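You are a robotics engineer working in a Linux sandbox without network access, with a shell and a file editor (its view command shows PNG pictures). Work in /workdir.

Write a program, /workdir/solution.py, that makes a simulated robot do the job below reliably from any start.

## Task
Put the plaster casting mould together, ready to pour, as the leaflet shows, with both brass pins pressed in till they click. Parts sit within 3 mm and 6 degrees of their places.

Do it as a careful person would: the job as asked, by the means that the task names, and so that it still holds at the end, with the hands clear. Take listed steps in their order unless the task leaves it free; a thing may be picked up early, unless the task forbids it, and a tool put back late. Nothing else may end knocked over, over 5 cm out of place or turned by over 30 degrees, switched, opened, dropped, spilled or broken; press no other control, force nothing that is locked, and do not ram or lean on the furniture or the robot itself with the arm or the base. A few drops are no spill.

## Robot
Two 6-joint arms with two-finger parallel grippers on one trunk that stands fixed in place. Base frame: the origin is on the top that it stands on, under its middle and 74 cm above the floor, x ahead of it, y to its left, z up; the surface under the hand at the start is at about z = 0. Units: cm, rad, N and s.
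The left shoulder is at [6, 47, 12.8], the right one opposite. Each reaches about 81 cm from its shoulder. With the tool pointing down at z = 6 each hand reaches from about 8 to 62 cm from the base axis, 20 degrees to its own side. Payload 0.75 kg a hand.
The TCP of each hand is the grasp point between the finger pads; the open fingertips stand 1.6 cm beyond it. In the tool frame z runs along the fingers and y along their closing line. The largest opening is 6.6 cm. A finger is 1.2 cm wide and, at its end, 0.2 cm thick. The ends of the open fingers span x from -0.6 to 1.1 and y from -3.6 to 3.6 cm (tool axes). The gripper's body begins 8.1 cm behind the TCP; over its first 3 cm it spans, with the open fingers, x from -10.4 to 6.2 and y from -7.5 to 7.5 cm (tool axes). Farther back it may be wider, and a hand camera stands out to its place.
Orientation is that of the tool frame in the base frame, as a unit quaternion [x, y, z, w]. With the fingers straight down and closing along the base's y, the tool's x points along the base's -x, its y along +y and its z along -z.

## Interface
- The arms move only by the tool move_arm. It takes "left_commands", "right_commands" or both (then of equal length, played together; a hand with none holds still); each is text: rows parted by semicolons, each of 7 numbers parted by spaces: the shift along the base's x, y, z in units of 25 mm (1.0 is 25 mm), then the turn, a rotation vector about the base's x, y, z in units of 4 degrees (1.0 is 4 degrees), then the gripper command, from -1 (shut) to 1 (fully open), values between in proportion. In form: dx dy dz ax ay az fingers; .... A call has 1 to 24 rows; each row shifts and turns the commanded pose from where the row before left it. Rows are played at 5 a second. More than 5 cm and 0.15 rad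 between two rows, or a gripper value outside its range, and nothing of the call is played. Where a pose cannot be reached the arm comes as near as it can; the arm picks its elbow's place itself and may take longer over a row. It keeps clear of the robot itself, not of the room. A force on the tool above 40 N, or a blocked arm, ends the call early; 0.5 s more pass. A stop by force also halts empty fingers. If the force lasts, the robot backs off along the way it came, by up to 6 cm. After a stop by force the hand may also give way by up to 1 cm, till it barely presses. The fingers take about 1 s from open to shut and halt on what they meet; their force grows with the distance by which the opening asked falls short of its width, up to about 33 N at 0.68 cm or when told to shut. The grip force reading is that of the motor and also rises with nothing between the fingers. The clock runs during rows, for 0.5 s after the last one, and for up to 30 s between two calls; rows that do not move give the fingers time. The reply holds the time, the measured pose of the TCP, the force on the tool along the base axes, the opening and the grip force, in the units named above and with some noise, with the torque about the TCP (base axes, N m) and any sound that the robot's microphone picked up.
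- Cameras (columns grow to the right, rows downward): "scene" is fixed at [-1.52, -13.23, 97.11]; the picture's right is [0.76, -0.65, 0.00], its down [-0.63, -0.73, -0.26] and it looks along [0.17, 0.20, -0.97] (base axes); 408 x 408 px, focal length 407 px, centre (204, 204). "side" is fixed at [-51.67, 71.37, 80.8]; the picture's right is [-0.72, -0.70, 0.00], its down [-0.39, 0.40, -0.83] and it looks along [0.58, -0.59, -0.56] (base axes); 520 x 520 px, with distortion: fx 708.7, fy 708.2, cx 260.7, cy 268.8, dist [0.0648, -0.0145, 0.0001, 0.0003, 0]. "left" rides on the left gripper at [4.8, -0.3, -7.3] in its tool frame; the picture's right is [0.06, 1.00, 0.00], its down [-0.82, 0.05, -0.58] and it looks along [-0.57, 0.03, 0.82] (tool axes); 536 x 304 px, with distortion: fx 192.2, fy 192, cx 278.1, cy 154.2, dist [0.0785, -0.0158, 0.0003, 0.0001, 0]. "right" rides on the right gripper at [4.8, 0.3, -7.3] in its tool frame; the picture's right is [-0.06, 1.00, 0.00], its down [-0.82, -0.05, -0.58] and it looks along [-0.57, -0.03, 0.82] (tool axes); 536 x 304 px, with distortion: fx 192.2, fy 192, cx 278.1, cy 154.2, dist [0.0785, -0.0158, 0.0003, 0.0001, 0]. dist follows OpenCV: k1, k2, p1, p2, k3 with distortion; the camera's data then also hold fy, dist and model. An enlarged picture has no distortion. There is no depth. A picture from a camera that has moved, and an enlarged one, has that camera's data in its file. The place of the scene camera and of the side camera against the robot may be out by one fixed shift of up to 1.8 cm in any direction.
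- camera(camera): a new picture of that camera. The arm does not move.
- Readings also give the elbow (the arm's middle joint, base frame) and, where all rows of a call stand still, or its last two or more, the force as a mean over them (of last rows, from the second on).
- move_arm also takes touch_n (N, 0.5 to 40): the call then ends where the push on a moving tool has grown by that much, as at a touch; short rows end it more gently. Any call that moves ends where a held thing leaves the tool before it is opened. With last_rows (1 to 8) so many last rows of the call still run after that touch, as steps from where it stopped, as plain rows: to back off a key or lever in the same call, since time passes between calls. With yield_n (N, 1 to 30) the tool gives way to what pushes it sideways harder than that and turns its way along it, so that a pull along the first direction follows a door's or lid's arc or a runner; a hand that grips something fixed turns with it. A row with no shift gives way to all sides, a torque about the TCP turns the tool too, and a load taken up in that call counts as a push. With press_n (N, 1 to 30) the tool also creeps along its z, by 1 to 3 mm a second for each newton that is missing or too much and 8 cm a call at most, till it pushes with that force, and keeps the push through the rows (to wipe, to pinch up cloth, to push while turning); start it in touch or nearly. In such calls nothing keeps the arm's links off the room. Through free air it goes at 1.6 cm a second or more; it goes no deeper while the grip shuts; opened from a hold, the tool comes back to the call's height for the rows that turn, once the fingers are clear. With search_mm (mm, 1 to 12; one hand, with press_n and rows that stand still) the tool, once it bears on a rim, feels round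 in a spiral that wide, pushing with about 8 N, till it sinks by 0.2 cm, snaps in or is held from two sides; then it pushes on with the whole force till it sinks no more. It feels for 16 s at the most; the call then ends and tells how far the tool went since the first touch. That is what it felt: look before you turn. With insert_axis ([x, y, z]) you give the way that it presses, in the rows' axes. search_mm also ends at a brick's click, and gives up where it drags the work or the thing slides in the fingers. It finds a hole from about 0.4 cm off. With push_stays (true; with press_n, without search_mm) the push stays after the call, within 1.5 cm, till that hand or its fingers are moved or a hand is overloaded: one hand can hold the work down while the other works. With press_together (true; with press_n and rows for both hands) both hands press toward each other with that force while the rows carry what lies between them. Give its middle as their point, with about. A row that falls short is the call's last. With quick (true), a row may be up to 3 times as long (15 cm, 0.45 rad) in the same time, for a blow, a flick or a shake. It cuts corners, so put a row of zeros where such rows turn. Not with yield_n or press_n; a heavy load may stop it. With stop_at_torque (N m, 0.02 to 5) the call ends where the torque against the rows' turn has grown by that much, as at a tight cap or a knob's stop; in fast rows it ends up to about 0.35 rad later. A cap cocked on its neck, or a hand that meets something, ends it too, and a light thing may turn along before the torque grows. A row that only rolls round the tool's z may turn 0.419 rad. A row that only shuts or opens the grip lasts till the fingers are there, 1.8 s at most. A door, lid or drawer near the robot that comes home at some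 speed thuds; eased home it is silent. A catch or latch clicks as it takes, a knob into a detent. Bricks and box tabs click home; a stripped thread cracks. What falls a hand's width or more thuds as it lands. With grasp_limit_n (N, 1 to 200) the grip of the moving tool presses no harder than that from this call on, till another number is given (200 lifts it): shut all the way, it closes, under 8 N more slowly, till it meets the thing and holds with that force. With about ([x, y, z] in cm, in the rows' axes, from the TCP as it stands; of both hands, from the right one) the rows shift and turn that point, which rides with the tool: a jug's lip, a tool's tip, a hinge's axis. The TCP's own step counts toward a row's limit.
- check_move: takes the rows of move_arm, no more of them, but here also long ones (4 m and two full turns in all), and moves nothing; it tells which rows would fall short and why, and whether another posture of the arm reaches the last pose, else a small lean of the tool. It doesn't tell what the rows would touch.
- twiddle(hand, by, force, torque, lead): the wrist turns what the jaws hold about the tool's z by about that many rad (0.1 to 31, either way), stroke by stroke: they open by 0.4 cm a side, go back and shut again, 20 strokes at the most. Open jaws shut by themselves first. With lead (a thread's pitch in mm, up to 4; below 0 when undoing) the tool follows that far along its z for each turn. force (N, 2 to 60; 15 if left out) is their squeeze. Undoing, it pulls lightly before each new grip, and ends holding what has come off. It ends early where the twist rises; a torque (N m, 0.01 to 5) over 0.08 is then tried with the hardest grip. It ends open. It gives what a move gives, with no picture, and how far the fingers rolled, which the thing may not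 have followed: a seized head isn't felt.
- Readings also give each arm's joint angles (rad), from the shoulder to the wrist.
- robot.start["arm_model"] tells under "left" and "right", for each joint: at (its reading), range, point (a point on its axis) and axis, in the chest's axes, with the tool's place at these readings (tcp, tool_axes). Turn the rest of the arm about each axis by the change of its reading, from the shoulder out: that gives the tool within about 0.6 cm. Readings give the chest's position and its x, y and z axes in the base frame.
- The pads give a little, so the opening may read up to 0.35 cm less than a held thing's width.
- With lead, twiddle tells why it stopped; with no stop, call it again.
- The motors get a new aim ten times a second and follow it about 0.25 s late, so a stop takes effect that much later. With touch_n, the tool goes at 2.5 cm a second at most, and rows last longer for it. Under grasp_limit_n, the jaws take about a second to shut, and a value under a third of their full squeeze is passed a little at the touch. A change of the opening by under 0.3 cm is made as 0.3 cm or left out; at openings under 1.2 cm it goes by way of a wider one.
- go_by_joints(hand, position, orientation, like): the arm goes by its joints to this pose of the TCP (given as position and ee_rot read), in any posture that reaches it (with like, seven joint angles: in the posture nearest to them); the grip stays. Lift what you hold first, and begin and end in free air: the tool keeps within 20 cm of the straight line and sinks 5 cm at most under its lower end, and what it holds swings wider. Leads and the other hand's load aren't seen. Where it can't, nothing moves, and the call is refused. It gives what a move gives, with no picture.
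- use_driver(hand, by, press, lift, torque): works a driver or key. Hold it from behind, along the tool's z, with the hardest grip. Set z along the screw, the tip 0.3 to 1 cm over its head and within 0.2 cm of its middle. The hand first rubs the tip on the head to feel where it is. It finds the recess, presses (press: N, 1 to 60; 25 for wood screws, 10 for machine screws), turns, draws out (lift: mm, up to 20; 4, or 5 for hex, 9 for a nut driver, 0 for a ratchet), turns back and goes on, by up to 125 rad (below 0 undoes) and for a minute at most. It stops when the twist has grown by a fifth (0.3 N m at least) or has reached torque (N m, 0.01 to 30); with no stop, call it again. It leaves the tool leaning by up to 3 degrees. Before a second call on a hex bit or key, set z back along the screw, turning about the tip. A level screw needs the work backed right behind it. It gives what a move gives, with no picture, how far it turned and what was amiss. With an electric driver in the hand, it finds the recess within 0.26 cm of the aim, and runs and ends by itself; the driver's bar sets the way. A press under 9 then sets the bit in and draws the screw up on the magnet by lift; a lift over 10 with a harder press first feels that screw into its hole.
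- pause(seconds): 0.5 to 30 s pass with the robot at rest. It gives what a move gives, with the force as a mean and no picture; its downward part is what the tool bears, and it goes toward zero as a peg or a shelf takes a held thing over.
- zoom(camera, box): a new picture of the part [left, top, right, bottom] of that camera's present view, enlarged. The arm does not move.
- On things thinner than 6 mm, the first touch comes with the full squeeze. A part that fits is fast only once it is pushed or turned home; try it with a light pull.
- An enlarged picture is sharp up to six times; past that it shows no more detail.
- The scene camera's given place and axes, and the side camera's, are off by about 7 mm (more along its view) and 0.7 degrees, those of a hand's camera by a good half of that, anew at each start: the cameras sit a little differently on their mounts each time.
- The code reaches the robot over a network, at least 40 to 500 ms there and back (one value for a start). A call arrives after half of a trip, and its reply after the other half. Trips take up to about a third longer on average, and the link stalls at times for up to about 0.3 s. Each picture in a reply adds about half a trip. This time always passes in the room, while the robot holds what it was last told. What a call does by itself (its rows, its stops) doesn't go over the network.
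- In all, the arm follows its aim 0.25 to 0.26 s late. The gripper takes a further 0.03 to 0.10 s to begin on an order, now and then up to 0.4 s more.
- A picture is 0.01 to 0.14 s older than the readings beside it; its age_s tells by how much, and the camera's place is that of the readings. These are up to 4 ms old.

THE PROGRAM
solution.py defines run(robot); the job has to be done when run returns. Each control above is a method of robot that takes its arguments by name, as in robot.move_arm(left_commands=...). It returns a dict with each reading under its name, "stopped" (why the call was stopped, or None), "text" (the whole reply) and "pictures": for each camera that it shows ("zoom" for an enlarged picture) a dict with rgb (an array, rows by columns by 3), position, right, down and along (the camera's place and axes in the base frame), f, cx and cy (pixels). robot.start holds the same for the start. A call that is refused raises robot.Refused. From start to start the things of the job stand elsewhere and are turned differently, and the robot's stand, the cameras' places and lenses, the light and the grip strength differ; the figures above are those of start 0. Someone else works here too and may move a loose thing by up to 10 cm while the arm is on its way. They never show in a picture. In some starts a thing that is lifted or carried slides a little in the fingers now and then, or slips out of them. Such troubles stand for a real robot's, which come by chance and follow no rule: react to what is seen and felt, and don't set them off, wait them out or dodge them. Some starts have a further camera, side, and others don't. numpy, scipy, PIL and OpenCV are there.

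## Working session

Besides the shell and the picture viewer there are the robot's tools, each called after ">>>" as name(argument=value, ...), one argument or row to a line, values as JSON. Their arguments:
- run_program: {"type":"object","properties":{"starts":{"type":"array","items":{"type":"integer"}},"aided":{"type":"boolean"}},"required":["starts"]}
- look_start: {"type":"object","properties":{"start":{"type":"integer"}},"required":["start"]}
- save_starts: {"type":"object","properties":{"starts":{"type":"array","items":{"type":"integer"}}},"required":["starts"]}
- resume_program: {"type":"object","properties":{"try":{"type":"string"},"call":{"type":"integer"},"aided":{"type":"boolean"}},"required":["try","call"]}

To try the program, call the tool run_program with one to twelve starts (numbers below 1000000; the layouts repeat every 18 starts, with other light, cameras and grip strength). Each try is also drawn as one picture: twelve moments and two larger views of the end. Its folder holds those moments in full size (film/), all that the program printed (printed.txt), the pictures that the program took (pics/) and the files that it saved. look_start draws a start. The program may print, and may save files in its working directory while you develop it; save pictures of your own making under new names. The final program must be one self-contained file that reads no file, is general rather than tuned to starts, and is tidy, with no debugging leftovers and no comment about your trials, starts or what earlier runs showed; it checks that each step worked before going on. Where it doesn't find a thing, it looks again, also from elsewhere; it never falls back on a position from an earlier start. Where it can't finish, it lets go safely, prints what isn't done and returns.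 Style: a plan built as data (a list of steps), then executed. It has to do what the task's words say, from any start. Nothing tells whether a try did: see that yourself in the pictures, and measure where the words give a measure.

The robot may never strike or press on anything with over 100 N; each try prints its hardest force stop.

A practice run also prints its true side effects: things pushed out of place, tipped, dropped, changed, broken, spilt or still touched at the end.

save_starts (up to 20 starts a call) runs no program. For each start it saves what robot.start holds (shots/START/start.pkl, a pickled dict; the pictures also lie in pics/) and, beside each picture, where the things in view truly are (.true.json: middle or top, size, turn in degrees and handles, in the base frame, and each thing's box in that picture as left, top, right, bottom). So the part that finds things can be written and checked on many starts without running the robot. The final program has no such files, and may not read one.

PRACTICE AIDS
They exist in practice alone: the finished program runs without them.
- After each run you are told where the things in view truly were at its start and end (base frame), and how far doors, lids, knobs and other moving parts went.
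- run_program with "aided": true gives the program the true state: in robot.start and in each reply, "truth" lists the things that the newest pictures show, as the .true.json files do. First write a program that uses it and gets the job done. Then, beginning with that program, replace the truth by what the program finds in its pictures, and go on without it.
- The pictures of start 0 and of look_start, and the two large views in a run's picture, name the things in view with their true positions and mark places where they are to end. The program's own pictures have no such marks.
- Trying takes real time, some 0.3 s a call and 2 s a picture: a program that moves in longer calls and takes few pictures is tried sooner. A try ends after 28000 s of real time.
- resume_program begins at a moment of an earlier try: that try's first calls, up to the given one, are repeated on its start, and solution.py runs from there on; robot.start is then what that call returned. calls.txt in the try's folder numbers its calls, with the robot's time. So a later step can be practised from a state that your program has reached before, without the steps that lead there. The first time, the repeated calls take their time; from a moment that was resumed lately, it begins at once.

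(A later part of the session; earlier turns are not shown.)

```bash
cd /workdir && cat src/50_world.py
```

```text
# ------------------------------------------------------------------ the lie of the table

CELL = 0.25
MAP_X, MAP_Y = np.arange(-20, 95, CELL), np.arange(-80, 80, CELL)
MAP_POINTS = grid(MAP_X, MAP_Y).reshape(len(MAP_X), len(MAP_Y), 2)
WORK_AREA = np.array([(-7, -56), (78, 50)])
POLE = Shape([lathe([(4.5, 0), (4.5, 9)], sides=16),
              np.vstack([ring(2.6, 9, sides=12), ring(3.2, 70, (-14, 0), sides=12)])], step=5)
PEDESTAL = Shape([lathe([(10.5, 0), (10.5, 2.2)], sides=16), lathe([(6.5, 0), (6.5, 17)], sides=16)], step=5)
LEAFLET_STAND = Shape([[(x, y, z) for x in (-21, 21) for y, z in ((-9.65, 0), (-9.65, 0.5), (5.4, 26.5), (9.7, 0))]],
                      step=5)
CLOTH_TINT = ((-2.0, -0.15), (-1.0, 2.0))


def map_cells(points):
    return tuple(np.clip(np.rint((points[..., k] - axis[0]) / CELL).astype(int), 0, len(axis) - 1)
                 for k, axis in enumerate((MAP_X, MAP_Y)))


def raise_heights(heights, shape, pose):
    for solid, planes in zip(shape.solids, shape.planes):
        rows, cols = map_cells(moved(pose, solid))
        part = np.s_[rows.min():rows.max() + 1, cols.min():cols.max() + 1]
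        planes = planes @ inverse(pose)
        rise = np.where(np.abs(planes[:, 2]) < 1e-6, 1e-6, planes[:, 2])
        levels = (0.03 * (1 - rise ** 2) - planes[:, 3] - MAP_POINTS[part] @ planes[:, :2].T) / rise
        top, bottom = levels[..., rise > 0].min(-1), levels[..., rise < 0].max(-1)
        heights[part] = np.maximum(heights[part], np.where(top >= bottom, top, 0))


class Terrain:
    """A height map that tells how much room there is round points."""
    REACHES = np.array([-1, 0, 1, 2, 3, 4, 6, 8, 12, 16, 22, 30])

    def __init__(self, heights):
        self.heights = heights
        kernels = [cv2.getStructuringElement(form, (3, 3)) for form in (cv2.MORPH_CROSS, cv2.MORPH_RECT)]
        grown = itertools.accumulate(range(self.REACHES[-1]), lambda h, k: cv2.dilate(h, kernels[k % 2]),
                                     initial=heights)
        layers = [layer for k, layer in enumerate(grown) if k in self.REACHES]
        self.layers = np.stack([cv2.erode(heights, kernels[0])] + layers, -1)
        self.least = np.r_[-np.inf, (self.REACHES[:-1] + 0.5) * CELL].astype(np.float32)

    def room(self, points):
        above = points[..., 2:].astype(np.float32) - self.layers[map_cells(points)]
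        return np.maximum(above, self.least).min(-1)


# ------------------------------------------------------------------ the things on it, and the cameras

GOOD_MATCH, NO_MATCH = 0.42, 0.28
IN_FINGERS = [spread((0.06, 0.015, 0.06), (0.012, 0.028, 0.008)) * scale ** 2 for scale in (0.3, 1, 4, 9)]
AT_REST = [spread((0.06, 0.06, 0.08), 0.02) * scale ** 2 for scale in (1, 4, 10)]
SEATED = [spread(0.1, (0.004, 0.004, 0.03)), *AT_REST]
PUSHED = [spread((way, way, 0.003), (0.0005, 0.0005, 0.07 * way)) for way in (0.03, 0.4, 1.6)]
SEARCHES = {  # for the parts that have no colour of their own: ways to lie, likeliest first, and the match needed
    HALF: [([(down, ALL_ROUND) for down in (-Z, (0.2, 0, -1))], 0.44),
           ([(down, ALL_ROUND) for down in ((0.1, 0.2, -1), (0.1, -0.2, -1), (-0.2, 0, -1))], 0.44),
           (HALF.rests[1:], 0.58)],
    COLLAR: [(COLLAR.rests[::2], 0.5), ([((0.3, 0, -1), ALL_ROUND)], 0.5), (COLLAR.rests[1:2], 0.6)]}


class Thing(Node):
    def __init__(self, kind, local, parent=None):
        super().__init__(local, parent)
        self.kind, self.goal, self.presses, self.shunts, self.clicked = kind, None, 0, 0, False
        self.match, self.doubted, self.ambiguous, self.outlooks = 1.0, False, bool(kind.lookalikes), []

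    @property
    def middle(self):
        return moved(self.pose, self.kind.shape.centre)

    @property
    def bottom(self):
        return moved(self.pose, self.kind.shape.corners)[:, 2].min()

    @property
    def item(self):
        return self.kind.shape, self.pose

    def may_have_moved(self, shifts, turns):
        self.loosen(spread(shifts, turns), shift(self.middle))


class Camera(Node):
    def __init__(self, robot, name, arm=None):
        picture = robot.start["pictures"][name]
        self.robot, self.name, self.white = robot, name, None
        self.size, self.lens = np.array(picture["rgb"].shape[1::-1]), View.of(picture)
        super().__init__(inverse(arm.pose) @ self.lens.pose if arm else self.lens.pose, arm)

    def current(self, view):
        view.pose, view.white = self.pose, self.white
        return view

    def picture(self):
        return self.current(View.of(self.robot.camera(camera=self.name)["pictures"][self.name]))

    def close_up(self, point, reach):
        """A picture that shows at least `reach` round a point, enlarged unless the camera rides on a hand."""
        if self.parent:
            return self.picture()
        lens = self.current(self.lens)
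        half = np.clip(reach * lens.pixels_per_cm(point), self.size[0] / 12, self.size.min() / 2 - 1)
        middle = np.clip(lens.project(point) + (self.size - lens.size) / 2, half + 0.5, self.size - half - 0.5)
        reply = self.robot.zoom(camera=self.name, box=np.r_[middle - half, middle + half].tolist())
        return self.current(View.of(reply["pictures"]["zoom"]))

    def mosaic(self):
        """The whole work area in one sharp picture."""
        view = self.picture()
        detail = view.pixels_per_cm(np.r_[WORK_AREA.mean(0), 0])
        whole, side = view.cut((0, 0), view.size, 8.5 / detail), self.size[0] * detail / 8.5
        area = view.project(np.insert(grid(*np.linspace(*WORK_AREA, 20).T), 2, 0, axis=1))
        area = area[view.contains(area)]
        counts = np.ceil(np.ptp(area, axis=0) / side).astype(int)
        for pixel in grid(*map(np.linspace, area.min(0) + side / 2, area.max(0) - side / 2, counts)):
            if np.any(np.abs(area - pixel).max(1) < side / 2):
                spot = view.on_level(pixel, 0)
                whole.paste(self.close_up(spot, 0.52 * side / view.pixels_per_cm(spot)))
        return whole


class World:
    """All that is known of the things. `places` lists for each part where it belongs on the foot."""

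    def __init__(self, robot, places):
        self.belief, self.things, self.mirages, self.places = Belief(), [], [], places
        self.cloth, self.unseen = np.zeros((2, *MAP_POINTS.shape[:2]), bool)
        self.arms = [self.belief.add(Arm(robot, name), spread(0.012, 0.04)) for name in ("right", "left")]
        self.fixed = [self.belief.add(Camera(robot, name), spread(1.3, 0.012))
                      for name in ("scene", "side") if name in robot.start["pictures"]]
        for arm in self.arms:
            arm.camera = self.belief.add(Camera(robot, arm.name, arm), spread((0.25, 0.25, 0.5), 0.005))
            self.observe_fingers(arm, arm.camera.lens)

    def all_of(self, kind):
        return [thing for thing in self.things if thing.kind is kind]

    @property
    def foot(self):
        return self.all_of(FOOT)[0]

    @property
    def board(self):
        return self.all_of(BOARD)[0]

    @property
    def is_calibrated(self):
        return any(arm.calibrated for arm in self.arms)

    def is_over_foot(self, thing):
        return np.all(np.abs(moved(inverse(self.foot.pose), thing.middle)[:2]) < FOOT.shape.corners.max(0)[:2])

    def fixtures(self):
        return [(POLE, np.eye(4))] + [(PEDESTAL, shift(arm.shoulder * (1, 1, 0))) for arm in self.arms]

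    def heights(self, without=()):
        heights = np.zeros(MAP_POINTS.shape[:2], np.float32)
        for thing in self.things:
            if thing not in without and thing.parent not in self.arms:
                raise_heights(heights, LEAFLET_STAND if thing.kind is LEAFLET else thing.kind.shape, thing.pose)
            if thing.kind is BOARD:
                for *seat, radius in SEATS[PIN] + SEATS[FUNNEL]:
                    heights[np.linalg.norm(MAP_POINTS - moved(thing.pose, seat)[:2], axis=2) < radius] = seat[2]
        return heights

    def ground(self):
        """The heights of all that loose parts can lie on."""
        return self.heights([thing for thing in self.things if thing.kind not in (BOARD, FOOT) and not thing.goal])

    def heaps(self):
        """The heights allowed for cloth, and for whatever may lie out of sight where no part is known to be."""
        unknown = self.unseen.astype(np.uint8)
        for thing in self.things:
            if thing.kind in PARTS and thing.parent is None:
                cell = map_cells(thing.middle)
                cv2.circle(unknown, (int(cell[1]), int(cell[0])), int((thing.kind.shape.radius + 5) / CELL), 0, -1)
        return np.minimum(2 * CELL * cv2.distanceTransform(unknown | self.cloth, cv2.DIST_L2, 3), 12)

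    def obstacles(self, without=()):
        heights = np.maximum(self.heights(without), self.heaps())
        if not self.is_calibrated:
            heights = cv2.dilate(heights, np.ones((17, 17))) + 1.0
        for item in self.fixtures():
            raise_heights(heights, *item)
        return heights

    def screens(self, camera, without=()):
        """All that may stand in a camera's way to some things. The board itself hides only what lies beside it."""
        beside = any(thing.kind in PARTS and thing.bottom < BOARD_TOP / 2 for thing in without)
        screens = [(thing.kind.shape if beside else thing.kind.tinted, thing.pose, 0.04 * (thing.kind in PARTS))
                   for thing in self.things if thing not in without]
        for arm in self.arms:
            frames = arm.frames(arm.q + arm.offsets)
            screens += [(*item, 0.06) for item in arm.fingers(FINGERS)]
            if arm is not camera.parent:
                screens += [(PALM, frames[5], 0.3), (LINK, frames[1], 0.3), (LINK, frames[2], 0.3)]
        return screens + [(POLE, np.eye(4), 0.0)]

    # -------------------------------------------------------------- following things that are known

    def align(self, camera, view, node, items, screens, detail):
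        """Lay items that ride on a node over a picture. Gives the motion, and what to tell the belief."""
        view = camera.current(view)
        edges = expected_edges(view, items, screens)
        if edges.weights.sum() < 25:
            return None, None
        about = edges.points.mean(0)
        slopes = self.belief.slopes(node, about, camera)
        doubt = self.belief.doubt(slopes) + spread(0.025, 0.003)
        found = register(view, items, doubt, about, screens, detail)
        return twisted(found.closest, about), (slopes, doubt, found.twist, found.covariance)

    def observe(self, camera, view, thing, enough=GOOD_MATCH):
        """Correct the belief by a picture of a thing. Tells whether it is there, or None if that cannot be told."""
        screens = self.screens(camera, [thing])
        motion, news = self.align(camera, view, thing, [thing.item], screens, thing.kind.detail)
        if motion is None:
            return None
        score, seen = quality(view, thing.kind, motion @ thing.pose, screens)
        _, doubt, twist, _ = news
        if score < enough or twist @ np.linalg.solve(doubt, twist) > 40:
            return None if seen < 0.4 or NO_MATCH < score < enough else False
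        self.belief.absorb(*news)
        if thing.kind is FOOT and seen > 0.5:
            on, _ = tint_spots(camera.current(view), *thing.item, screens)
            camera.white = np.median(sample(view.rgb, on[None])[0], axis=0).astype(np.float32)
        return True

    def refit(self, camera, view, thing, leeways, guesses=(), at=None, ceiling=1.0):
        """Observe a thing that may have slid or tipped, or be at another guess, taking the least leeway that fits.

        It turns about its middle, or else `at` a frame of its own. A match above `ceiling` earns no more leeway.
        """
        at = shift(thing.kind.shape.centre) if at is None else at
        screens, known, options = self.screens(camera, [thing]), self.belief.covariance, []
        for (level, leeway), (rank, guess) in itertools.product(enumerate(leeways), enumerate([thing.local, *guesses])):
            thing.local, self.belief.covariance = guess, known.copy()
            thing.loosen(leeway, thing.pose @ at)
            motion, news = self.align(camera, view, thing, [thing.item], screens, thing.kind.detail)
            sound = motion is not None and news[2] @ np.linalg.solve(news[1], news[2]) < 25
            score = quality(view, thing.kind, motion @ thing.pose, screens)[0] if sound else 0.0
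            merit = max(min(score, ceiling), GOOD_MATCH) - 0.04 * level - 0.03 * (rank > 0)
            options.append((merit, max(score, GOOD_MATCH), guess, self.belief.covariance))
        _, thing.match, thing.local, self.belief.covariance = max(options, key=lambda option: option[0])
        return self.observe(camera, view, thing)

    def check(self, camera, view, thing):
        """Observe a thing. If much of the foot shows but does not match, it has been pushed, with all that is on it."""
        if thing.kind is not FOOT or camera.parent:
            return self.observe(camera, view, thing)
        if self.observe(camera, view, thing, enough=0.55):
            return True
        _, length = agreement(camera.current(view), [thing.item], self.screens(camera, [thing]))
        return self.refit(camera, view, thing, PUSHED) if length > 25 * view.pixels_per_cm(thing.middle) else None

    def tell_apart(self, camera, view, thing):
        """Settle by a picture which way round a thing lies, if one way matches clearly best."""
        kind, screens, motions = thing.kind, self.screens(camera, [thing]), (np.eye(4), *thing.kind.lookalikes)
        poses = [fitted_pose(camera.current(view), kind, thing.pose @ m, spread(0.35, 0.08), screens) for m in motions]
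        scores = np.array([quality(view, kind, pose, screens)[0] for pose in poses])
        best = scores.argmax()
        if scores[best] > max(scores[0] + 0.05, GOOD_MATCH):
            thing.displace(motions[best])
            thing.may_have_moved(0.35, 0.08)
            self.observe(camera, view, thing)
            self.rest(thing)
        thing.ambiguous = scores[best] < max(np.sort(scores)[-2] + 0.11, 0.65)

    def has_toppled(self, camera, view, kind, pose, without=()):
        """Whether a picture shows a coloured part that should stand at a pose much rather as lying there."""
        middle = moved(pose, kind.shape.centre)
        spot = self.ground_at(camera.current(view), view.project(middle[None]))[0]
        if not kind.tint or np.linalg.norm(spot - middle) > 30:
            return False
        lying, _ = identify(view, kind, spot, [rest for rest in kind.rests if rest[0][2] > -0.9],
                            self.screens(camera, [*without, self.board, self.foot]))
        return lying > max(quality(view, kind, pose, self.screens(camera, without))[0] + 0.12, 0.65)

    def review(self, camera, view, without=()):
        """Observe all that a picture shows sharply. Gives the loose things that it shows not to be there."""
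        return [thing for thing in self.things
                if thing not in without and thing.kind not in (LEAFLET, BOARD) and thing.parent not in self.arms
                and camera.current(view).pixels_per_cm(thing.middle) > 0.7 * thing.kind.detail
                and self.check(camera, view, thing) is False and not thing.clicked]

    def share_seen(self, lens, pose, thing):
        """How much of a thing a camera would see from a pose."""
        view = View(lens.rgb, pose, lens.f, lens.centre)
        screens = [(*other.item, 0.0) for other in self.things if other is not thing] + [(POLE, np.eye(4), 0.0)]
        return in_sight(view, moved(thing.pose, thing.kind.shape.inner), screens).mean()

    def observe_fingers(self, arm, view):
        """Learn how a hand's camera sits from its open fingers, once two pictures agree on where they are."""
        blades = arm.fingers(BLADES)
        motion, news = self.align(arm.camera, view, arm, blades, [], 8.0)
        if motion is not None and agreement(view, [(shape, motion @ pose) for shape, pose in blades])[0] > 0.6:
            tip = moved(inverse(arm.camera.pose) @ motion @ arm.pose, TIP)
            if any(np.linalg.norm(tip - earlier) < 0.15 for earlier in arm.tips):
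                self.belief.absorb(*news)
            arm.tips.append(tip)

    def look(self, things, cameras):
        """Look at things with cameras. Tells for each whether it is where it is thought to be (None: unseen)."""
        verdicts = [[] for _ in things]
        for camera in cameras:
            points = np.vstack([moved(thing.pose, thing.kind.shape.inner) for thing in things])
            shown = in_sight(camera.current(camera.lens), points, self.screens(camera, things))
            if shown.mean() < 0.05:
                continue
            middle = (points.min(0) + points.max(0)) / 2
            view = camera.close_up(middle, np.linalg.norm(points - middle, axis=1).max() + 2)
            for thing, verdict in zip(things, verdicts):
                verdict.append(self.check(camera, view, thing))
        return [True if True in verdict else False if False in verdict else None for verdict in verdicts]

    def rest(self, thing):
        """Use that a thing rests on what is under it, and flat where it can."""
        kind = thing.kind
        ground = self.ground()
        down = -thing.pose[2, :3]
        if kind.is_round and abs(down[2]) < 0.99:
            thing.displace(turn(Z * ((np.arctan2(down[1], down[0]) + SPIN / 2) % SPIN - SPIN / 2)))
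        tilt = levelling(kind, thing.pose)
        skin = np.vstack([kind.shape.corners, kind.shape.points])
        points = moved(turn(tilt, thing.middle) @ thing.pose, skin)
        levels = ground[map_cells(points[points[:, 2] < points[:, 2].min() + 0.15])]
        most = (0.2 if kind.shape.radius < 3 else 0.08) * (2 if np.ptp(ground[map_cells(points)]) < 0.1 else 1)
        if (np.ptp(levels) < 0.1 and np.linalg.norm(tilt) < most) or not kind.grasps:
            height = {FOOT: BOARD_TOP, BOARD: 0}.get(kind, np.median(levels)) - points[:, 2].min()
            self.belief.measure(self.belief.slopes(thing, thing.middle)[2:5], np.r_[height, tilt[:2]],
                                (0.03, *[0.04 / kind.shape.radius] * 2))
        else:
            points = moved(thing.pose, skin)
            gaps = points[:, 2] - cv2.erode(ground, np.ones((3, 3)))[map_cells(points)]
            self.belief.measure(self.belief.slopes(thing, points[gaps.argmin()])[2:3], -gaps.min(keepdims=True), 0.4)

    # -------------------------------------------------------------- finding things

    def missing(self):
        return [kind for kind, count in WANTED.items() if len(self.all_of(kind)) < count]

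    def forget(self, thing):
        self.things = [other for other in self.things if thing not in (other, other.parent)]

    def is_free(self, kind, pose):
        """Whether a thing could be there without being in something that is known."""
        points = moved(pose, kind.shape.inner)
        solids = [(thing.kind.tinted, thing.pose, 0.0) for thing in self.things if thing.kind is not LEAFLET]
        solids += [(LEAFLET_STAND, thing.pose @ shift(0, 0, -1), -0.7) for thing in self.all_of(LEAFLET)]
        slack = 0.3 if self.is_calibrated else 2.5
        solids += [(shape, at @ shift(0, 0, -1.6 * slack), -slack) for shape, at in self.fixtures()]
        return kind not in PARTS or all(np.mean(shape.distance(moved(inverse(at), points)) < margin) < 0.25
                                        for shape, at, margin in solids)

    def ground_at(self, view, pixels):
        """Where the rays through pixels meet the mould, or else a level between the table's and the board's."""
        spots = view.on_level(pixels, 0.8)
        if self.all_of(BOARD) and self.all_of(FOOT):
            mould = [thing for thing in self.things if thing.goal and thing.kind in (HALF, COLLAR)] + [self.foot]
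            for level in np.arange(BOARD_TOP + FOOT_TOP, min(18, view.eye[2] - 2), 0.8):
                tops = view.on_level(pixels, level)
                for thing in mould:
                    hit = thing.kind.shape.distance(moved(inverse(thing.pose), tops - 0.4 * Z)) < 0
                    spots[hit] = tops[hit]
        return spots

    def unexplained(self, view):
        """A picture without the edges of the things that are known."""
        edges = expected_edges(view, [thing.item for thing in self.things if thing.kind not in (BOARD, LEAFLET)])
        return View(view.rgb, view.pose, view.f, view.centre, view.white, edges.points)

    def candidates(self, camera, view, kind, rests):
        """Spots in a picture where a thing of some kind may lie, best first."""
        found, kept, screens = [], [], self.screens(camera, self.all_of(BOARD) + self.all_of(FOOT))
        spacing = view.f * (0.12 if kind is HALF else 0.2)
        for spot in self.ground_at(view, grid(*[np.arange(spacing / 3, n + spacing / 2, spacing) for n in view.size])):
            reach = 0.55 * spacing / view.pixels_per_cm(spot)
            near = np.all(np.abs(spot[:2] - np.clip(spot[:2], *WORK_AREA)) < reach)
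            if kind in PARTS:
                near &= BOARD.shape.distance(moved(inverse(self.board.pose), spot[None]))[0] < reach + 16
            if near and (camera.parent is None or np.linalg.norm(spot - view.eye) < 45):
                found += seek(view, kind, ways_to_lie(kind, rests, spot), reach, places=3)
        for _, pose in sorted(found, key=lambda entry: -entry[0]):
            under = np.r_[moved(pose, kind.shape.centre)[:2], moved(pose, kind.shape.corners)[:, 2].min()]
            spot = self.ground_at(view, view.project(under[None]))[0]
            pose = shift(spot - under) @ pose
            apart = all(np.linalg.norm(spot - other) > 0.7 * kind.shape.radius for other in kept)
            if apart and np.all(spot[:2] == np.clip(spot[:2], *WORK_AREA)) and self.is_free(kind, pose) \
                    and in_sight(view, moved(pose, kind.shape.inner), screens).mean() > 0.25:
                kept.append(spot)
                yield spot

    def adopt(self, camera, view, kind, pose, doubt):
        thing = self.belief.add(Thing(kind, pose), np.zeros((6, 6)))
        thing.ride_on(camera)
        thing.fix(thing.local)
        thing.ride_on(None)
        thing.may_have_moved(doubt, (kind.tilt / 2, kind.tilt / 2, 0.05))
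        self.things.append(thing)
        self.observe(camera, view, thing)
        if thing.ambiguous:
            self.tell_apart(camera, view, thing)
        return thing

    def find_seated(self, camera, view, kind, poses):
        """Add things that a picture shows at any of some exact poses."""
        screens = self.screens(camera)
        for pose in poses:
            middle = moved(pose, kind.shape.centre)
            if kind in self.missing() and all(np.linalg.norm(thing.middle - middle) > 1.5 for thing in self.all_of(kind)):
                pose = fitted_pose(view, kind, pose, spread(0.15, 0.03), screens, reach=5)
                score, seen = quality(view, kind, pose, screens)
                if score > 0.55 and seen > 0.3 and not self.has_toppled(camera, view, kind, pose):
                    self.adopt(camera, view, kind, pose, 0.2)

    def find_leaflet(self, camera, view):
        """The leaflet stands behind the board and faces it."""
        options = []
        for spot in grid(np.arange(-15, 16, 3), np.arange(24, 34, 3), [0]):
            tried = [self.board.pose @ shift(spot) @ turn(Z * heading) for heading in np.arange(-20, 21, 2.5) * DEG]
            for _, pose in seek(view, LEAFLET, tried, 2):
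                pose = fitted_pose(view, LEAFLET, pose, spread((1, 1, 0.05), (0.002, 0.002, 0.04)), reach=12)
                options.append((quality(view, LEAFLET, pose, self.screens(camera))[0], pose))
        score, pose = max(options, key=lambda option: option[0], default=(0.0, None))
        if score > NO_MATCH:
            self.things.append(self.belief.add(Thing(LEAFLET, inverse(self.board.pose) @ pose, self.board),
                                               spread(0.5, 0.01)))

    def find(self, camera, view, kind):
        """Add the things of a kind that are missing, as far as a picture shows them."""
        if kind not in self.missing() or (kind not in (BOARD, FOOT) and {BOARD, FOOT} & set(self.missing())):
            return
        view = camera.current(view)
        if kind is LEAFLET:
            return self.find_leaflet(camera, view)
        if kind in PARTS:
            self.find_seated(camera, view, kind, [self.board.pose @ shift(seat[:3]) for seat in SEATS.get(kind, ())]
                             + [self.foot.pose @ place for owner, place in self.places if owner is kind])
        for rests, enough in SEARCHES.get(kind, [(kind.rests, 0.58 if kind in PARTS else 0.44)]):
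            judged, view = [], self.unexplained(view) if kind in SEARCHES else view
            for spot in itertools.islice(self.candidates(camera, view, kind, rests), 7):
                if kind not in self.missing():
                    return
                if camera.parent is None and any(mirage.kind is kind and np.linalg.norm((mirage.middle - spot)[:2]) < 1.5
                                                 for mirage in self.mirages):
                    continue
                screens = self.screens(camera, self.all_of(BOARD) + self.all_of(FOOT))
                score, pose = identify(view, kind, spot, rests, screens)
                if 0.42 < score < 0.72 and view.pixels_per_cm(spot) < 2 * kind.detail and camera.parent is None:
                    closer = camera.close_up(spot, 2 * kind.shape.radius)
                    closer.explained = view.explained
                    score, pose = identify(closer, kind, spot, rests, screens)
                if score > enough + 0.12 and self.is_free(kind, pose):
                    self.rest(self.adopt(camera, view, kind, pose, 1.0))
                elif score > enough:
                    judged.append((score, pose))
            for _, pose in sorted(judged, key=lambda entry: -entry[0]):
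                if kind in self.missing() and self.is_free(kind, pose):
                    self.rest(self.adopt(camera, view, kind, pose, 1.0))
            if kind not in self.missing():
                return

    def map_cloth(self, camera, view):
        """Mark each big patch of cloth colour, and what the picture leaves out away from the board."""
        points = np.insert(MAP_POINTS, 2, 1.5, axis=2)
        cloth = sample(camera.current(view).likeness(CLOTH_TINT), view.project(points)) > 0.5
        for thing in self.all_of(CLAMP) + self.all_of(LEAFLET):
            cloth[cloth] = ~thing.kind.shape.hides(moved(inverse(thing.pose), view.eye),
                                                   moved(inverse(thing.pose), points[cloth] * (1, 1, 0.1)), grow=0.5)
        cloth = cv2.morphologyEx(cloth.astype(np.uint8), cv2.MORPH_OPEN, np.ones((3, 3)))
        cloth = cv2.morphologyEx(cloth, cv2.MORPH_CLOSE, cv2.getStructuringElement(cv2.MORPH_ELLIPSE, (17, 17)))
        _, labels, stats, _ = cv2.connectedComponentsWithStats(cloth)
        self.cloth = (cloth > 0) & (stats[labels, cv2.CC_STAT_AREA] * CELL ** 2 > 25)
        beyond_board = np.abs(moved(inverse(self.board.pose), points)) - BOARD.shape.corners.max(0)
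        self.unseen = ~view.contains(view.project(points)) & (beyond_board[..., :2].max(2) > 5)
```

```bash
cd /workdir && cat src/20_parts.py; cat faults.py; cat st.sh; sh st.sh 022_start150 | tail -60
```

```text
# ------------------------------------------------------------------ the gripper

TIP = np.array([0.33, 0.0, 1.6])
WIDEST = 6.6
BLADE = np.vstack([box((-0.17, 0.83), (0, 0.1), (1.6,)), box((-1.84, 1.91), (0.43, 2.19), (-3.5,))])
KNUCKLE = np.vstack([BLADE[4:], box((-2.9, 3.0), (0.5, 2.65), (-4.5, -5.6)), box((-2.2, 2.2), (0.5, 2.6), (-7,))])
SIDES = (1, -1)
FINGERS = [Shape([BLADE * (1, side, 1), KNUCKLE * (1, side, 1)]) for side in SIDES]
BLADES = [Shape([BLADE * (1, side, 1)], step=0.2,
                hollow=lambda p: (p[:, 2] < -2.6) | ((p[:, 0] > 0.9) & (np.abs(p[:, 1]) < 0.4))) for side in SIDES]
PALM = Shape([box((-2.4, 2.4), (-7.5, 7.5), (-9.8, -7)), box((-3.5, 2.5), (-3.3, 3.3), (-23, -9.8)),
              box((-11.7, -3.5), (-2.6, 2.6), (-13.8, -9.2)), box((2.4, 6.3), (-1.3, 1.3), (-9, -7))], step=3)
LINK = Shape([box((-3, 3), (-3.8, 3.8), (-3, 32))], step=3)


def finger_points():
    """Points over the skin of one finger, at an opening of zero."""
    rows = []
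    for k, share in enumerate(np.linspace(0, 1, 13)):
        low_in, low_out, high_in, high_out = BLADE[:4] + share * (BLADE[4:] - BLADE[:4])
        rows += [low_in, low_out, high_in, high_out] + [(low_out + high_out) / 2, (low_in + high_in) / 2] * (k % 3 == 0)
    return np.vstack([rows, grid((-2.9, 0, 3.0), (0.5, 2.65), (-4.5, -5.6))])


FINGER_POINTS = finger_points()
TIP_LEEWAY = np.tile(np.clip(0.2 * (FINGER_POINTS[:, 2:] - 0.6), 0, 0.2) * Z, (2, 1))
PALM_BALLS = np.array([(x, y, -8.4, 1.6) for x in (-1.1, 1.1) for y in (-6.2, -3.1, 0, 3.1, 6.2)] + [
    (5.1, 0, -8, 1.4), (-9.2, -0.8, -11.4, 2.6), (-9.2, 0.8, -11.4, 2.6), (-5.3, 0, -12, 2.4),
    (0, 0, -12, 3.2), (0, 0, -16, 3.4), (0, 0, -20, 4.2)])


# ------------------------------------------------------------------ the things of the job

@dataclass
class Grasp:
    """The tool's pose in the part's frame, the width between the pads, and how much worse than the best it is."""
    pose: np.ndarray
    width: float
    cost: float

    @property
    def opening(self):
        return min(self.width + (1.2 if self.width > 4 else 0.9), WIDEST)


@dataclass(eq=False)
class Kind:
    name: str
    shape: Shape
    detail: float               # pixels to the centimetre that a search needs
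    rests: list                 # the ways it lies: its own direction that points down, and the headings that differ
    tint: tuple = None          # ranges of log(red / green) and log(green² / red / blue), against the foot's white
    tinted: Shape = None        # what has that tint, if not all of it
    twins: tuple = (np.eye(4),)
    lookalikes: tuple = ()      # turns that leave its outline nearly the same, unless it is seen from one direction
    telling: tuple = (0, 1, 0)  # that direction
    is_round: bool = False
    grasps: list = field(default_factory=list)
    feel_down: float = 0.0      # how much deeper than a grasp says the fingertips feel for the table
    steady: int = 1             # how many of the ways it lies are fit for setting it down

    def __post_init__(self):
        self.tinted, self.tint_weight = self.tinted or self.shape, 1.0 if self.tint else 0.0

    @property
    def tilt(self):
        """How far from level it may be found: only the parts to be picked up lie about anyhow."""
        return 0.1 if self.grasps else 0.012


def pinches(spot, closing, width, leans, depth, cost=0.0, ahead=-Z):
    """Grasps that shut on a spot, the fingers pointing along `ahead` turned about the closing line."""
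    grasps = []
    for lean, side in itertools.product(leans, SIDES):
        along = turn(closing * lean * DEG)[:3, :3] @ ahead
        rot = np.c_[np.cross(side * closing, along), side * closing, along]
        beyond = depth(lean * DEG) if callable(depth) else depth
        grasps.append(Grasp(frame(rot, spot + beyond * along - rot @ TIP), width, cost + min(abs(lean) / 90, 1) ** 2))
    return grasps


def pin_depth(lean):
    """How far the fingertips can pass the axis of a lying pin and stay clear of the table."""
    return (0.48 - 0.5 * np.cos(lean)) / max(np.sin(lean), 0.2) if lean > 0.3 else 0.2


def half_shape():
    cavity = np.array([(1.8, 0), (2.5, 1.6), (2.6, 3.0), (2.0, 4.8), (1.1, 6.2), (1.1, 10.2)])
    arc = dict(sides=16, arc=(-np.pi / 2, np.pi / 2))
    body = prism([(0, -4), (2.6, -4), (4, -2.6), (4, 2.6), (2.6, 4), (0, 4)], (0, 6.2))
    neck = box((0, 2.6), (-2.6, 2.6), (6.2, 9.55))
    spigot = lathe([(1.7, 9.55), (1.7, 10.2)], **arc)
    lug = box((4, 7), (-1.6, 1.6), (0, 1.6))
    flange = np.vstack([box((0, 1.1), (4, 6.15), (0, 4.6)), box((0, 0.9), (4, 6.15), (5,))])
    lines = [(np.insert(cavity * (side, 1), 0, 0, axis=1), -X) for side in SIDES]
    lines += [(ring(1.1, 10.2, **arc), Z), (ring(0.7, 1.6, (PIN_SPACING, 0), sides=16), Z)]
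    return Shape([body, neck, spigot, lug, flange, flange * (1, -1, 1)], lines, step=0.35,
                 hollow=lambda p: np.hypot(p[:, 0], p[:, 1]) < np.interp(p[:, 2], *cavity.T[::-1]) - 0.01)


PIN_SPACING, FOOT_TOP, BOARD_TOP = 5.4, 2.8, 1.2
HALF_TURN = turn(Z * np.pi)
ALL_ROUND, HALF_ROUND, NO_HEADING = 2 * np.pi, np.pi, 0.0
SPIN = 15 * DEG                 # the step by which a round part is tried about its axis
HOLDERS = [box((-9, 1), (7.9, 11.1), (BOARD_TOP, 2.6)), box((6.3, 10.7), (6.3, 10.7), (BOARD_TOP, 3.8))]

FOOT = Kind("foot", Shape([box((-7.8, 7.8), (-6.6, 6.6), (0, FOOT_TOP))],
                          [(ring(0.64, FOOT_TOP, (side * PIN_SPACING, 0), sides=16), Z) for side in SIDES]
                          + [(ring(1.72, FOOT_TOP), Z)], step=0.4),
            3.0, [(-Z, HALF_ROUND)])

BOARD = Kind("board", Shape([box((-34, 34), (-13, 13), (0, BOARD_TOP)), *HOLDERS],
                            [(ring(0.66, 2.6, (x, 9.5), sides=12), Z) for x in (-7, -1)]
                            + [(ring(1.08, 3.8, (8.5, 8.5), sides=12), Z)], step=0.8),
             2.0, [(-Z, ALL_ROUND)], tint=((0.24, 0.55), (0.0, 0.25)), tinted=Shape(HOLDERS, step=5))

PAGE = shift(0, -9.65, 0.45) @ turn(X * 59.75 * DEG)
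PRINT = [[(x, 0.6, 0), (x, 26.7, 0)] for x in (-6.72, 6.72)] + [
    [(9.4, 0.95, 0), (17.5, 0.95, 0), (17.5, 7.7, 0), (9.4, 7.7, 0), (9.4, 0.95, 0)]]
LEAFLET = Kind("leaflet", Shape([moved(PAGE, box((-21, 21), (-0.1, 29.9), (-0.1, 0)))],
                                [(moved(PAGE, line), PAGE[:3, 2]) for line in PRINT], step=1.2),
               2.5, [(-Z, ALL_ROUND)], tint=((-0.03, 0.04), (-0.06, 0.05)))

PIN = Kind("pin", Shape([lathe([(0.45, 0), (0.6, 0.15), (0.6, 3.85), (0.45, 4)], sides=24)], step=0.15),
           8.0, [(X, HALF_ROUND), (-Z, NO_HEADING)], tint=((0.05, 0.55), (0.36, 1.2)),
           twins=(np.eye(4), turn(Y * np.pi, 2 * Z)), is_round=True, feel_down=0.25,
           grasps=pinches(2.9 * Z, Y, 1.2, (0, 10, 47, 54, 61, 70), pin_depth)
           + pinches(2.9 * Z, Y, 1.2, (20, 30, 39, 80), pin_depth, 2.0)
           + pinches(2 * Z, Y, 1.2, (60, 90), pin_depth, 1.0)
           + [grasp for side in SIDES for grasp in pinches(2 * Z + side * Y / 4, Z, 4.0, (0, 7.5), 0.15, 1.0, ahead=-X)])

HALF = Kind("half", half_shape(), 4.0,
            [(-Z, ALL_ROUND), (-X, ALL_ROUND), ((0.87, 0, 0.48), ALL_ROUND), ((0.6, 0.78, 0.15), ALL_ROUND),
             ((0.6, -0.78, 0.15), ALL_ROUND)],
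            grasps=pinches(np.array([1.6, 0, 7.8]), Y, 5.2, range(-80, 81, 10), 0.7)
            + [grasp for side in SIDES for grasp in pinches(np.array([1.3, side * 1.85, 8.2]), X, 2.6,
                                                            side * np.array([0, -20, -40, -60, -90]), 0.6, 5.5)])

CLAMP = Kind("clamp", Shape([box((-1.55, 1.55), (-0.9, 0.9), (3.25, 4))]
                            + [box((side * 1.55, side * 1.2), (-0.9, 0.9), (0, 3.25)) for side in SIDES], step=0.2),
             7.0, [(-Z, HALF_ROUND), (X, ALL_ROUND), (Y, ALL_ROUND), (Z, HALF_ROUND)],
             tint=((-0.55, -0.12), (-0.35, 0.05)), twins=(np.eye(4), HALF_TURN), steady=3,
             lookalikes=tuple(turn(Y * angle * DEG, 2 * Z) for angle in (90, 180, 270)),
             grasps=pinches(3.1 * Z, X, 3.1, (0, 15, 23, 30, 45, 60, 75, 90, -23, -45), 0.4)
             + pinches(np.array([0, 0.25, 3.4]), X, 3.1, (0, 19, 22, 25, 28, 32), 0.15, 0.7)
             + pinches(3.6 * Z, Y, 1.8, (0, 15, 30), 0.6, 0.5)
             + pinches(2 * Z, X, 3.1, (105, 120, 135, 150, 180), 0.4)
             + pinches(np.array([1.1, 0, 3.5]), Y, 1.8, range(45, 151, 15), 0.35, 0.5)
             + pinches(np.array([1.2, 0, 2]), Z, 4.0, range(-135, 136, 15), 0.45, 2.0, ahead=-X))

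COLLAR = Kind("collar", Shape([lathe([(2.7, 0), (2.7, 3.2)])], [(ring(1.1, 3.2), Z), (ring(1.8, 0), -Z)]),
              5.0, [(-Z, NO_HEADING), (X, ALL_ROUND), (Z, NO_HEADING)], is_round=True, steady=2,
              lookalikes=(turn(X * np.pi, 1.6 * Z),), telling=(0, 0.5, 0.87),
              grasps=pinches(1.7 * Z, Y, 5.4, (0, 15, 30, 45, 53, 60, 66, 72, 78), 0.7)
              + pinches(1.6 * Z, Y, 5.4, (90, 105, 120, 128, 135, 150), 0.7, 1.0))

FUNNEL = Kind("funnel", Shape([lathe([(0.9, 0), (0.9, 1.8)], sides=24), lathe([(1.4, 1.8), (2.72, 3.4), (2.75, 4.75)])],
                              [(ring(0.8, 2.2), Z)], mouth=(2.5, 4.75), step=0.2),
              5.0, [(-Z, NO_HEADING), ((0.88, 0, -0.47), ALL_ROUND), (X, ALL_ROUND), (Z, NO_HEADING)],
              tint=((0.55, 3.0), (-3.0, -0.25)), is_round=True, steady=2,
              grasps=pinches(4.0 * Z, Y, 5.45, (0, 15, 30, 45, 60), 0.6)
              + pinches(4.0 * Z, Y, 5.45, (75, 90, 120, 135), 0.5, 2.0))

SEATS = {PIN: [(-7, 9.5, 1.4, 0.9), (-1, 9.5, 1.4, 0.9)], FUNNEL: [(8.5, 8.5, 1.8, 1.3)]}
PARTS = (FUNNEL, HALF, COLLAR, CLAMP, PIN)
WANTED = {FOOT: 1, BOARD: 1, LEAFLET: 1, FUNNEL: 1, HALF: 2, COLLAR: 1, CLAMP: 2, PIN: 2}


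# ================================================================== practice faults (not in the final program)
_put0 = Worker.put
def _put(self, arm, goal):
    if 'dice' not in _S:
        _S['dice'] = d = np.random.default_rng(int(1000 * abs(_REC[0][2]["left_position"][0]) + 100 * abs(_REC[0][2]["right_position"][1])))
        _S['drops'] = {str(d.choice(["first half", "second half"])), str(d.choice(["collar", "collar", "funnel"]))}
        _S['shove'] = str(d.choice(["second pin", "first half", "first clamp", "second clamp", "funnel", "none", "none"]))
        print("faults", _S['drops'], _S['shove'])
    d, w = _S['dice'], self.world
    if goal.step.name == _S['shove']:
        _S['shove'] = None; a = d.uniform(0, 6.28); _log("INJECT shove")
        w.foot.local = shift(1.5 * np.cos(a), 1.5 * np.sin(a), 0) @ w.foot.local @ turn(Z * d.uniform(-5, 5) * DEG)
    if goal.step.name in _S['drops']:
        _S['drops'].discard(goal.step.name); follow = arm.follow
        def part(corners, pace=1.0):
            path = arm.paced([arm.q, *corners], 1.0); del arm.follow
            arm.follow(path[:max(2, int(len(path) * d.uniform(0.15, 0.85)))]); _log("INJECT drop", _short(arm.held))
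            arm.set_jaws(WIDEST); arm.set_jaws(0); raise Trouble("injected drop")
        arm.follow = part
    return _put0(self, arm, goal)
Worker.put = _put
#!/bin/sh
# story of one try: sh st.sh 020_start113 [from] [to]
awk -v a=${2:-0} -v b=${3:-99999} '$1>=a && $1<=b' runs/$1/log.txt | grep "> pick\|> put\|> press\|> set_down\|TROUBLE\|SITS\|TOPPLED\|adopt\|> forget\|> search\|TEXT.*\(thud\|crack\)\|tell_apart${X:+\\|$X}" | sed 's/  */ /g; s/\[ /[/g; s/> pick T//; s/ z\[.*//; s/ footerr.*//; s/^ *\([0-9]*\) [0-9.]* /\1 /; s/was stopped: stopped in row//; s/; the commanded.*//; s/(the readings.*//' | cut -c1-${W:-105}
296 > put right G([55.87 -7.77 3.97])
299 TROUBLE injected drop
300 > forget half@[54. -21. 15.2]
311 adopt half@[53.9 -21.2 6.3] tilt 0
311 (half@[53.9 -21.2 6.3] cost 0.5 right lean 60 w5.2 )
325 > put right G([55.86 -7.76 3.97])
364 SITS first half [-0.7 -0.4 0.3] 0.3deg TRUE [-1. -1. 0.] t0
364 (half@[61.7 8.3 6.3] cost 16.1 left lean 40 w2.6 stop P([54.5 7.5 1.2]
387 > set_down left 1 poses
404 (half@[51.9 5.2 6.3] cost 4.7 right lean 50 w5.2 )
423 > put right G([55.86 -7.76 3.97])
461 SITS second half [-0.2 0. 0.2] 0.9deg TRUE [-0. 0. -0.] t0
461 (clamp@[42. -26.2 3.2] cost 0.1 right lean 30 w3.1 )
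476 > put right G([50.7 -7.81 5.73])
534 SITS first clamp [-0.2 -1.5 -0.1] 0.5deg TRUE [0. -1. 0.] t0
534 (clamp@[40.4 -47. 1.1] cost 19.6 right lean 105 w3.1 stop P([53.6 -35.7 2.1]
551 > set_down right 189 poses
565 (clamp@[51.8 -34.7 2.1] cost 13.9 right lean 90 w4.0 stop P([44.1 -36.7 2.7]
590 > set_down right 17 poses
606 (clamp@[45.6 -35.6 2.7] cost 6.2 right lean 90 w1.8 )
620 > put right G([61.03 -7.69 5.72])
658 SITS second clamp [0.7 0.3 0.1] 0.4deg TRUE [1. -0. 1.] t0
658 (collar@[46.6 10.2 2.8] cost 6.0 left lean 60 w5.4 )
682 > put left G([55.9 -7.7 13.54])
684 TEXT heard: thud
685 TROUBLE injected drop
686 > forget collar@[47.7 2.2 16.8]
698 tell_apart scene collar@[50.1 4. 3.9] [0.56 0.83 0.01] -> [0.56 0.83 0.01] 
698 adopt collar@[50.1 4. 3.9] tilt 90
698 (collar@[50.1 4. 3.9] cost 1.1 left lean 72 w5.4 )
717 > put left G([55.91 -7.72 13.54])
752 SITS collar [-0.5 -0.4 -0.1] 0.1deg TRUE [-0. 0. -1.] t0
752 (funnel@[50.9 18.1 3.1] cost 1.9 left lean 60 w5.45 )
770 > put left G([54.6 -8.42 14.74])
776 TROUBLE the left arm cannot go straight there
778 > set_down left
805 (funnel@[44.8 19. 3.1] cost 1.9 left lean 60 w5.45 )
822 > put left G([55.92 -7.73 14.74])
828 TROUBLE the left arm cannot go straight there
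829 > set_down left
857 (funnel@[44.8 19.5 3.1] cost 2.0 left lean 60 w5.45 )
876 > put left G([55.93 -7.73 14.74])
882 TROUBLE the left arm cannot go straight there
883 > set_down left
917 (funnel@[44.8 19. 3.1] cost 2.1 left lean 60 w5.45 )
936 > put left G([55.94 -7.74 14.74])
942 TROUBLE the left arm cannot go straight there
943 > set_down left
973 (funnel@[45.2 19.6 3.1] cost 2.1 left lean 60 w5.45 )
987 > put left G([55.94 -7.74 14.74])
993 TROUBLE the left arm cannot go straight there
994 > set_down left
1023 (funnel@[44.9 19.2 3.1] cost 2.2 left lean 60 w5.45 )
1039 > put left G([55.95 -7.75 14.75])
1049 TROUBLE the left arm cannot go straight there
1050 > set_down left
1080 (funnel@[45.1 19.1 3.1] cost 2.2 left lean 60 w5.45 )
1095 > put left G([55.95 -7.74 14.75])
1101 TROUBLE the left arm cannot go straight there
1102 > set_down left
```

```bash
cd /workdir && awk '$1>=766 && $1<=780' runs/022_start150/log.txt | cut -c1-230; grep -n "cannot go straight" runs/02[01]*/log.txt | cut -c1-120
```

```text
 767 1357.8     push 1.18 lim 7 -> 1.12  -0,-1,-3.0|1,-0,1 0,-2,-5.3|0,0,2 0,-2,-7.6|-2,1,1 1,-3,-10.4|-2,2,2 1,-3,-10.7|2,-0,2 1,-3,-10.4|0,-0,-1
 767 1357.8     push 0.00 lim 4 -> 0.00  
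 768 1359.6     jaws 0.00 -> 5.24
 770 1362.1     o282 left funnel True q0.80 seen1.00 d2 mm [ 0.5 -1.4  1. ] deg [ 1.3  0.1 -2.1] sd [0.3 0.3 0.4]
 770 1362.1   INJECT shove
 770 1362.1   > put left G([54.6  -8.42 14.74])
 770 1362.1     > travel left P([54.1 -7.5 22.9] z[ 0.44 -0.76 -0.48] x[ 0.27 -0.4   0.88])
 774 1377.4     o283 left funnel True q0.75 seen1.00 d4 mm [ 0.1  0.4 -0.2] deg [-1.3 -0.1  0.9] sd [0.3 0.2 0.4]
 774 1377.4     o284 left foot None q0.11 seen0.25 d3 mm [1.8 1.6 0.1] deg [ 0.2 -0.2  0.1] sd [0.8 0.6 1.1]
 774 1377.4     o284 left half None q0.23 seen0.03 d17 mm [-4.  -3.3  1.3] deg [-0.3  0.3 -0.1] sd [0.6 0.6 1.1]
 774 1377.4     o285 left clamp False q0.09 seen0.80 d9 mm [-3.5 -1.4 -0.1] deg [-0.1  0.3 -0.2] sd [0.5 0.9 1.2]
 774 1377.4     o286 left clamp False q-0.00 seen0.54 d0 mm [0.2 0.1 0.2] deg [-0. -0.  0.] sd [1.2 1.1 1.3]
 774 1377.4     o286 left pin None q0.05 seen0.11 d0 mm [-0.   0.1 -0.1] deg [0. 0. 0.] sd [0.8 0.8 1.1]
 774 1377.4     o287 left half False q0.11 seen0.58 d3 mm [ 0.4 -1.4  0.8] deg [-0.2 -0.2 -0.1] sd [0.6 0.5 1.1]
 774 1377.4     o287 left collar None q0.13 seen0.10 d0 mm [ 0.1 -0.4  0.2] deg [-0.  -0.  -0.1] sd [0.8 0.6 1.1]
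 775 1377.4     o288 scene foot None q0.10 seen0.16 d0 mm [-0.  -0.2 -0. ] deg [ 0.  0. -0.] sd [0.4 0.3 0.5]
 775 1377.4     o289 scene foot True q0.80 seen0.33 d14 mm [13.2  6.  -0. ] deg [ 0.   0.  -1.3] sd [0.2 0.2 0.5]
 775 1377.4     o290 scene collar True q0.79 seen0.61 d0 mm [ 0.1  0.1 -0. ] deg [0. 0. 0.] sd [0.3 0.4 0.6]
 775 1377.4     o291 scene funnel True q0.76 seen1.00 d2 mm [ 0.1 -0.7  0.3] deg [-0.2 -0.4  0.2] sd [0.4 0.3 1.2]
 776 1377.4     o291 side foot True q0.80 seen0.15 d0 mm [ 0.   0.1 -0. ] deg [0. 0. 0.] sd [0.2 0.3 0.4]
 776 1377.4     o292 side collar True q0.65 seen0.72 d0 mm [0.1 0.1 0.1] deg [-0.1 -0.1  0. ] sd [0.3 0.4 0.4]
 776 1377.4     o293 side funnel True q0.89 seen1.00 d2 mm [-0.5 -0.5 -1.2] deg [-0.5  0.2  0. ] sd [0.4 0.4 0.5]
 776 1377.4     TROUBLE the left arm cannot go straight there
 776 1377.4 > take_stock
 776 1377.4   > get_clear right
 776 1377.4   > get_clear left
 778 1383.8     > set_down left
 778 1383.8       > travel left P([46.2 19.1  8.9] z[-0.05  0.19 -0.98] x[ 0.99  0.13 -0.03])
runs/021_start135/log.txt:457: 462  871.0     TROUBLE the right arm cannot go straight there
runs/021_start141/log.txt:783: 754 1232.1       TROUBLE the left arm cannot go straight there
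```

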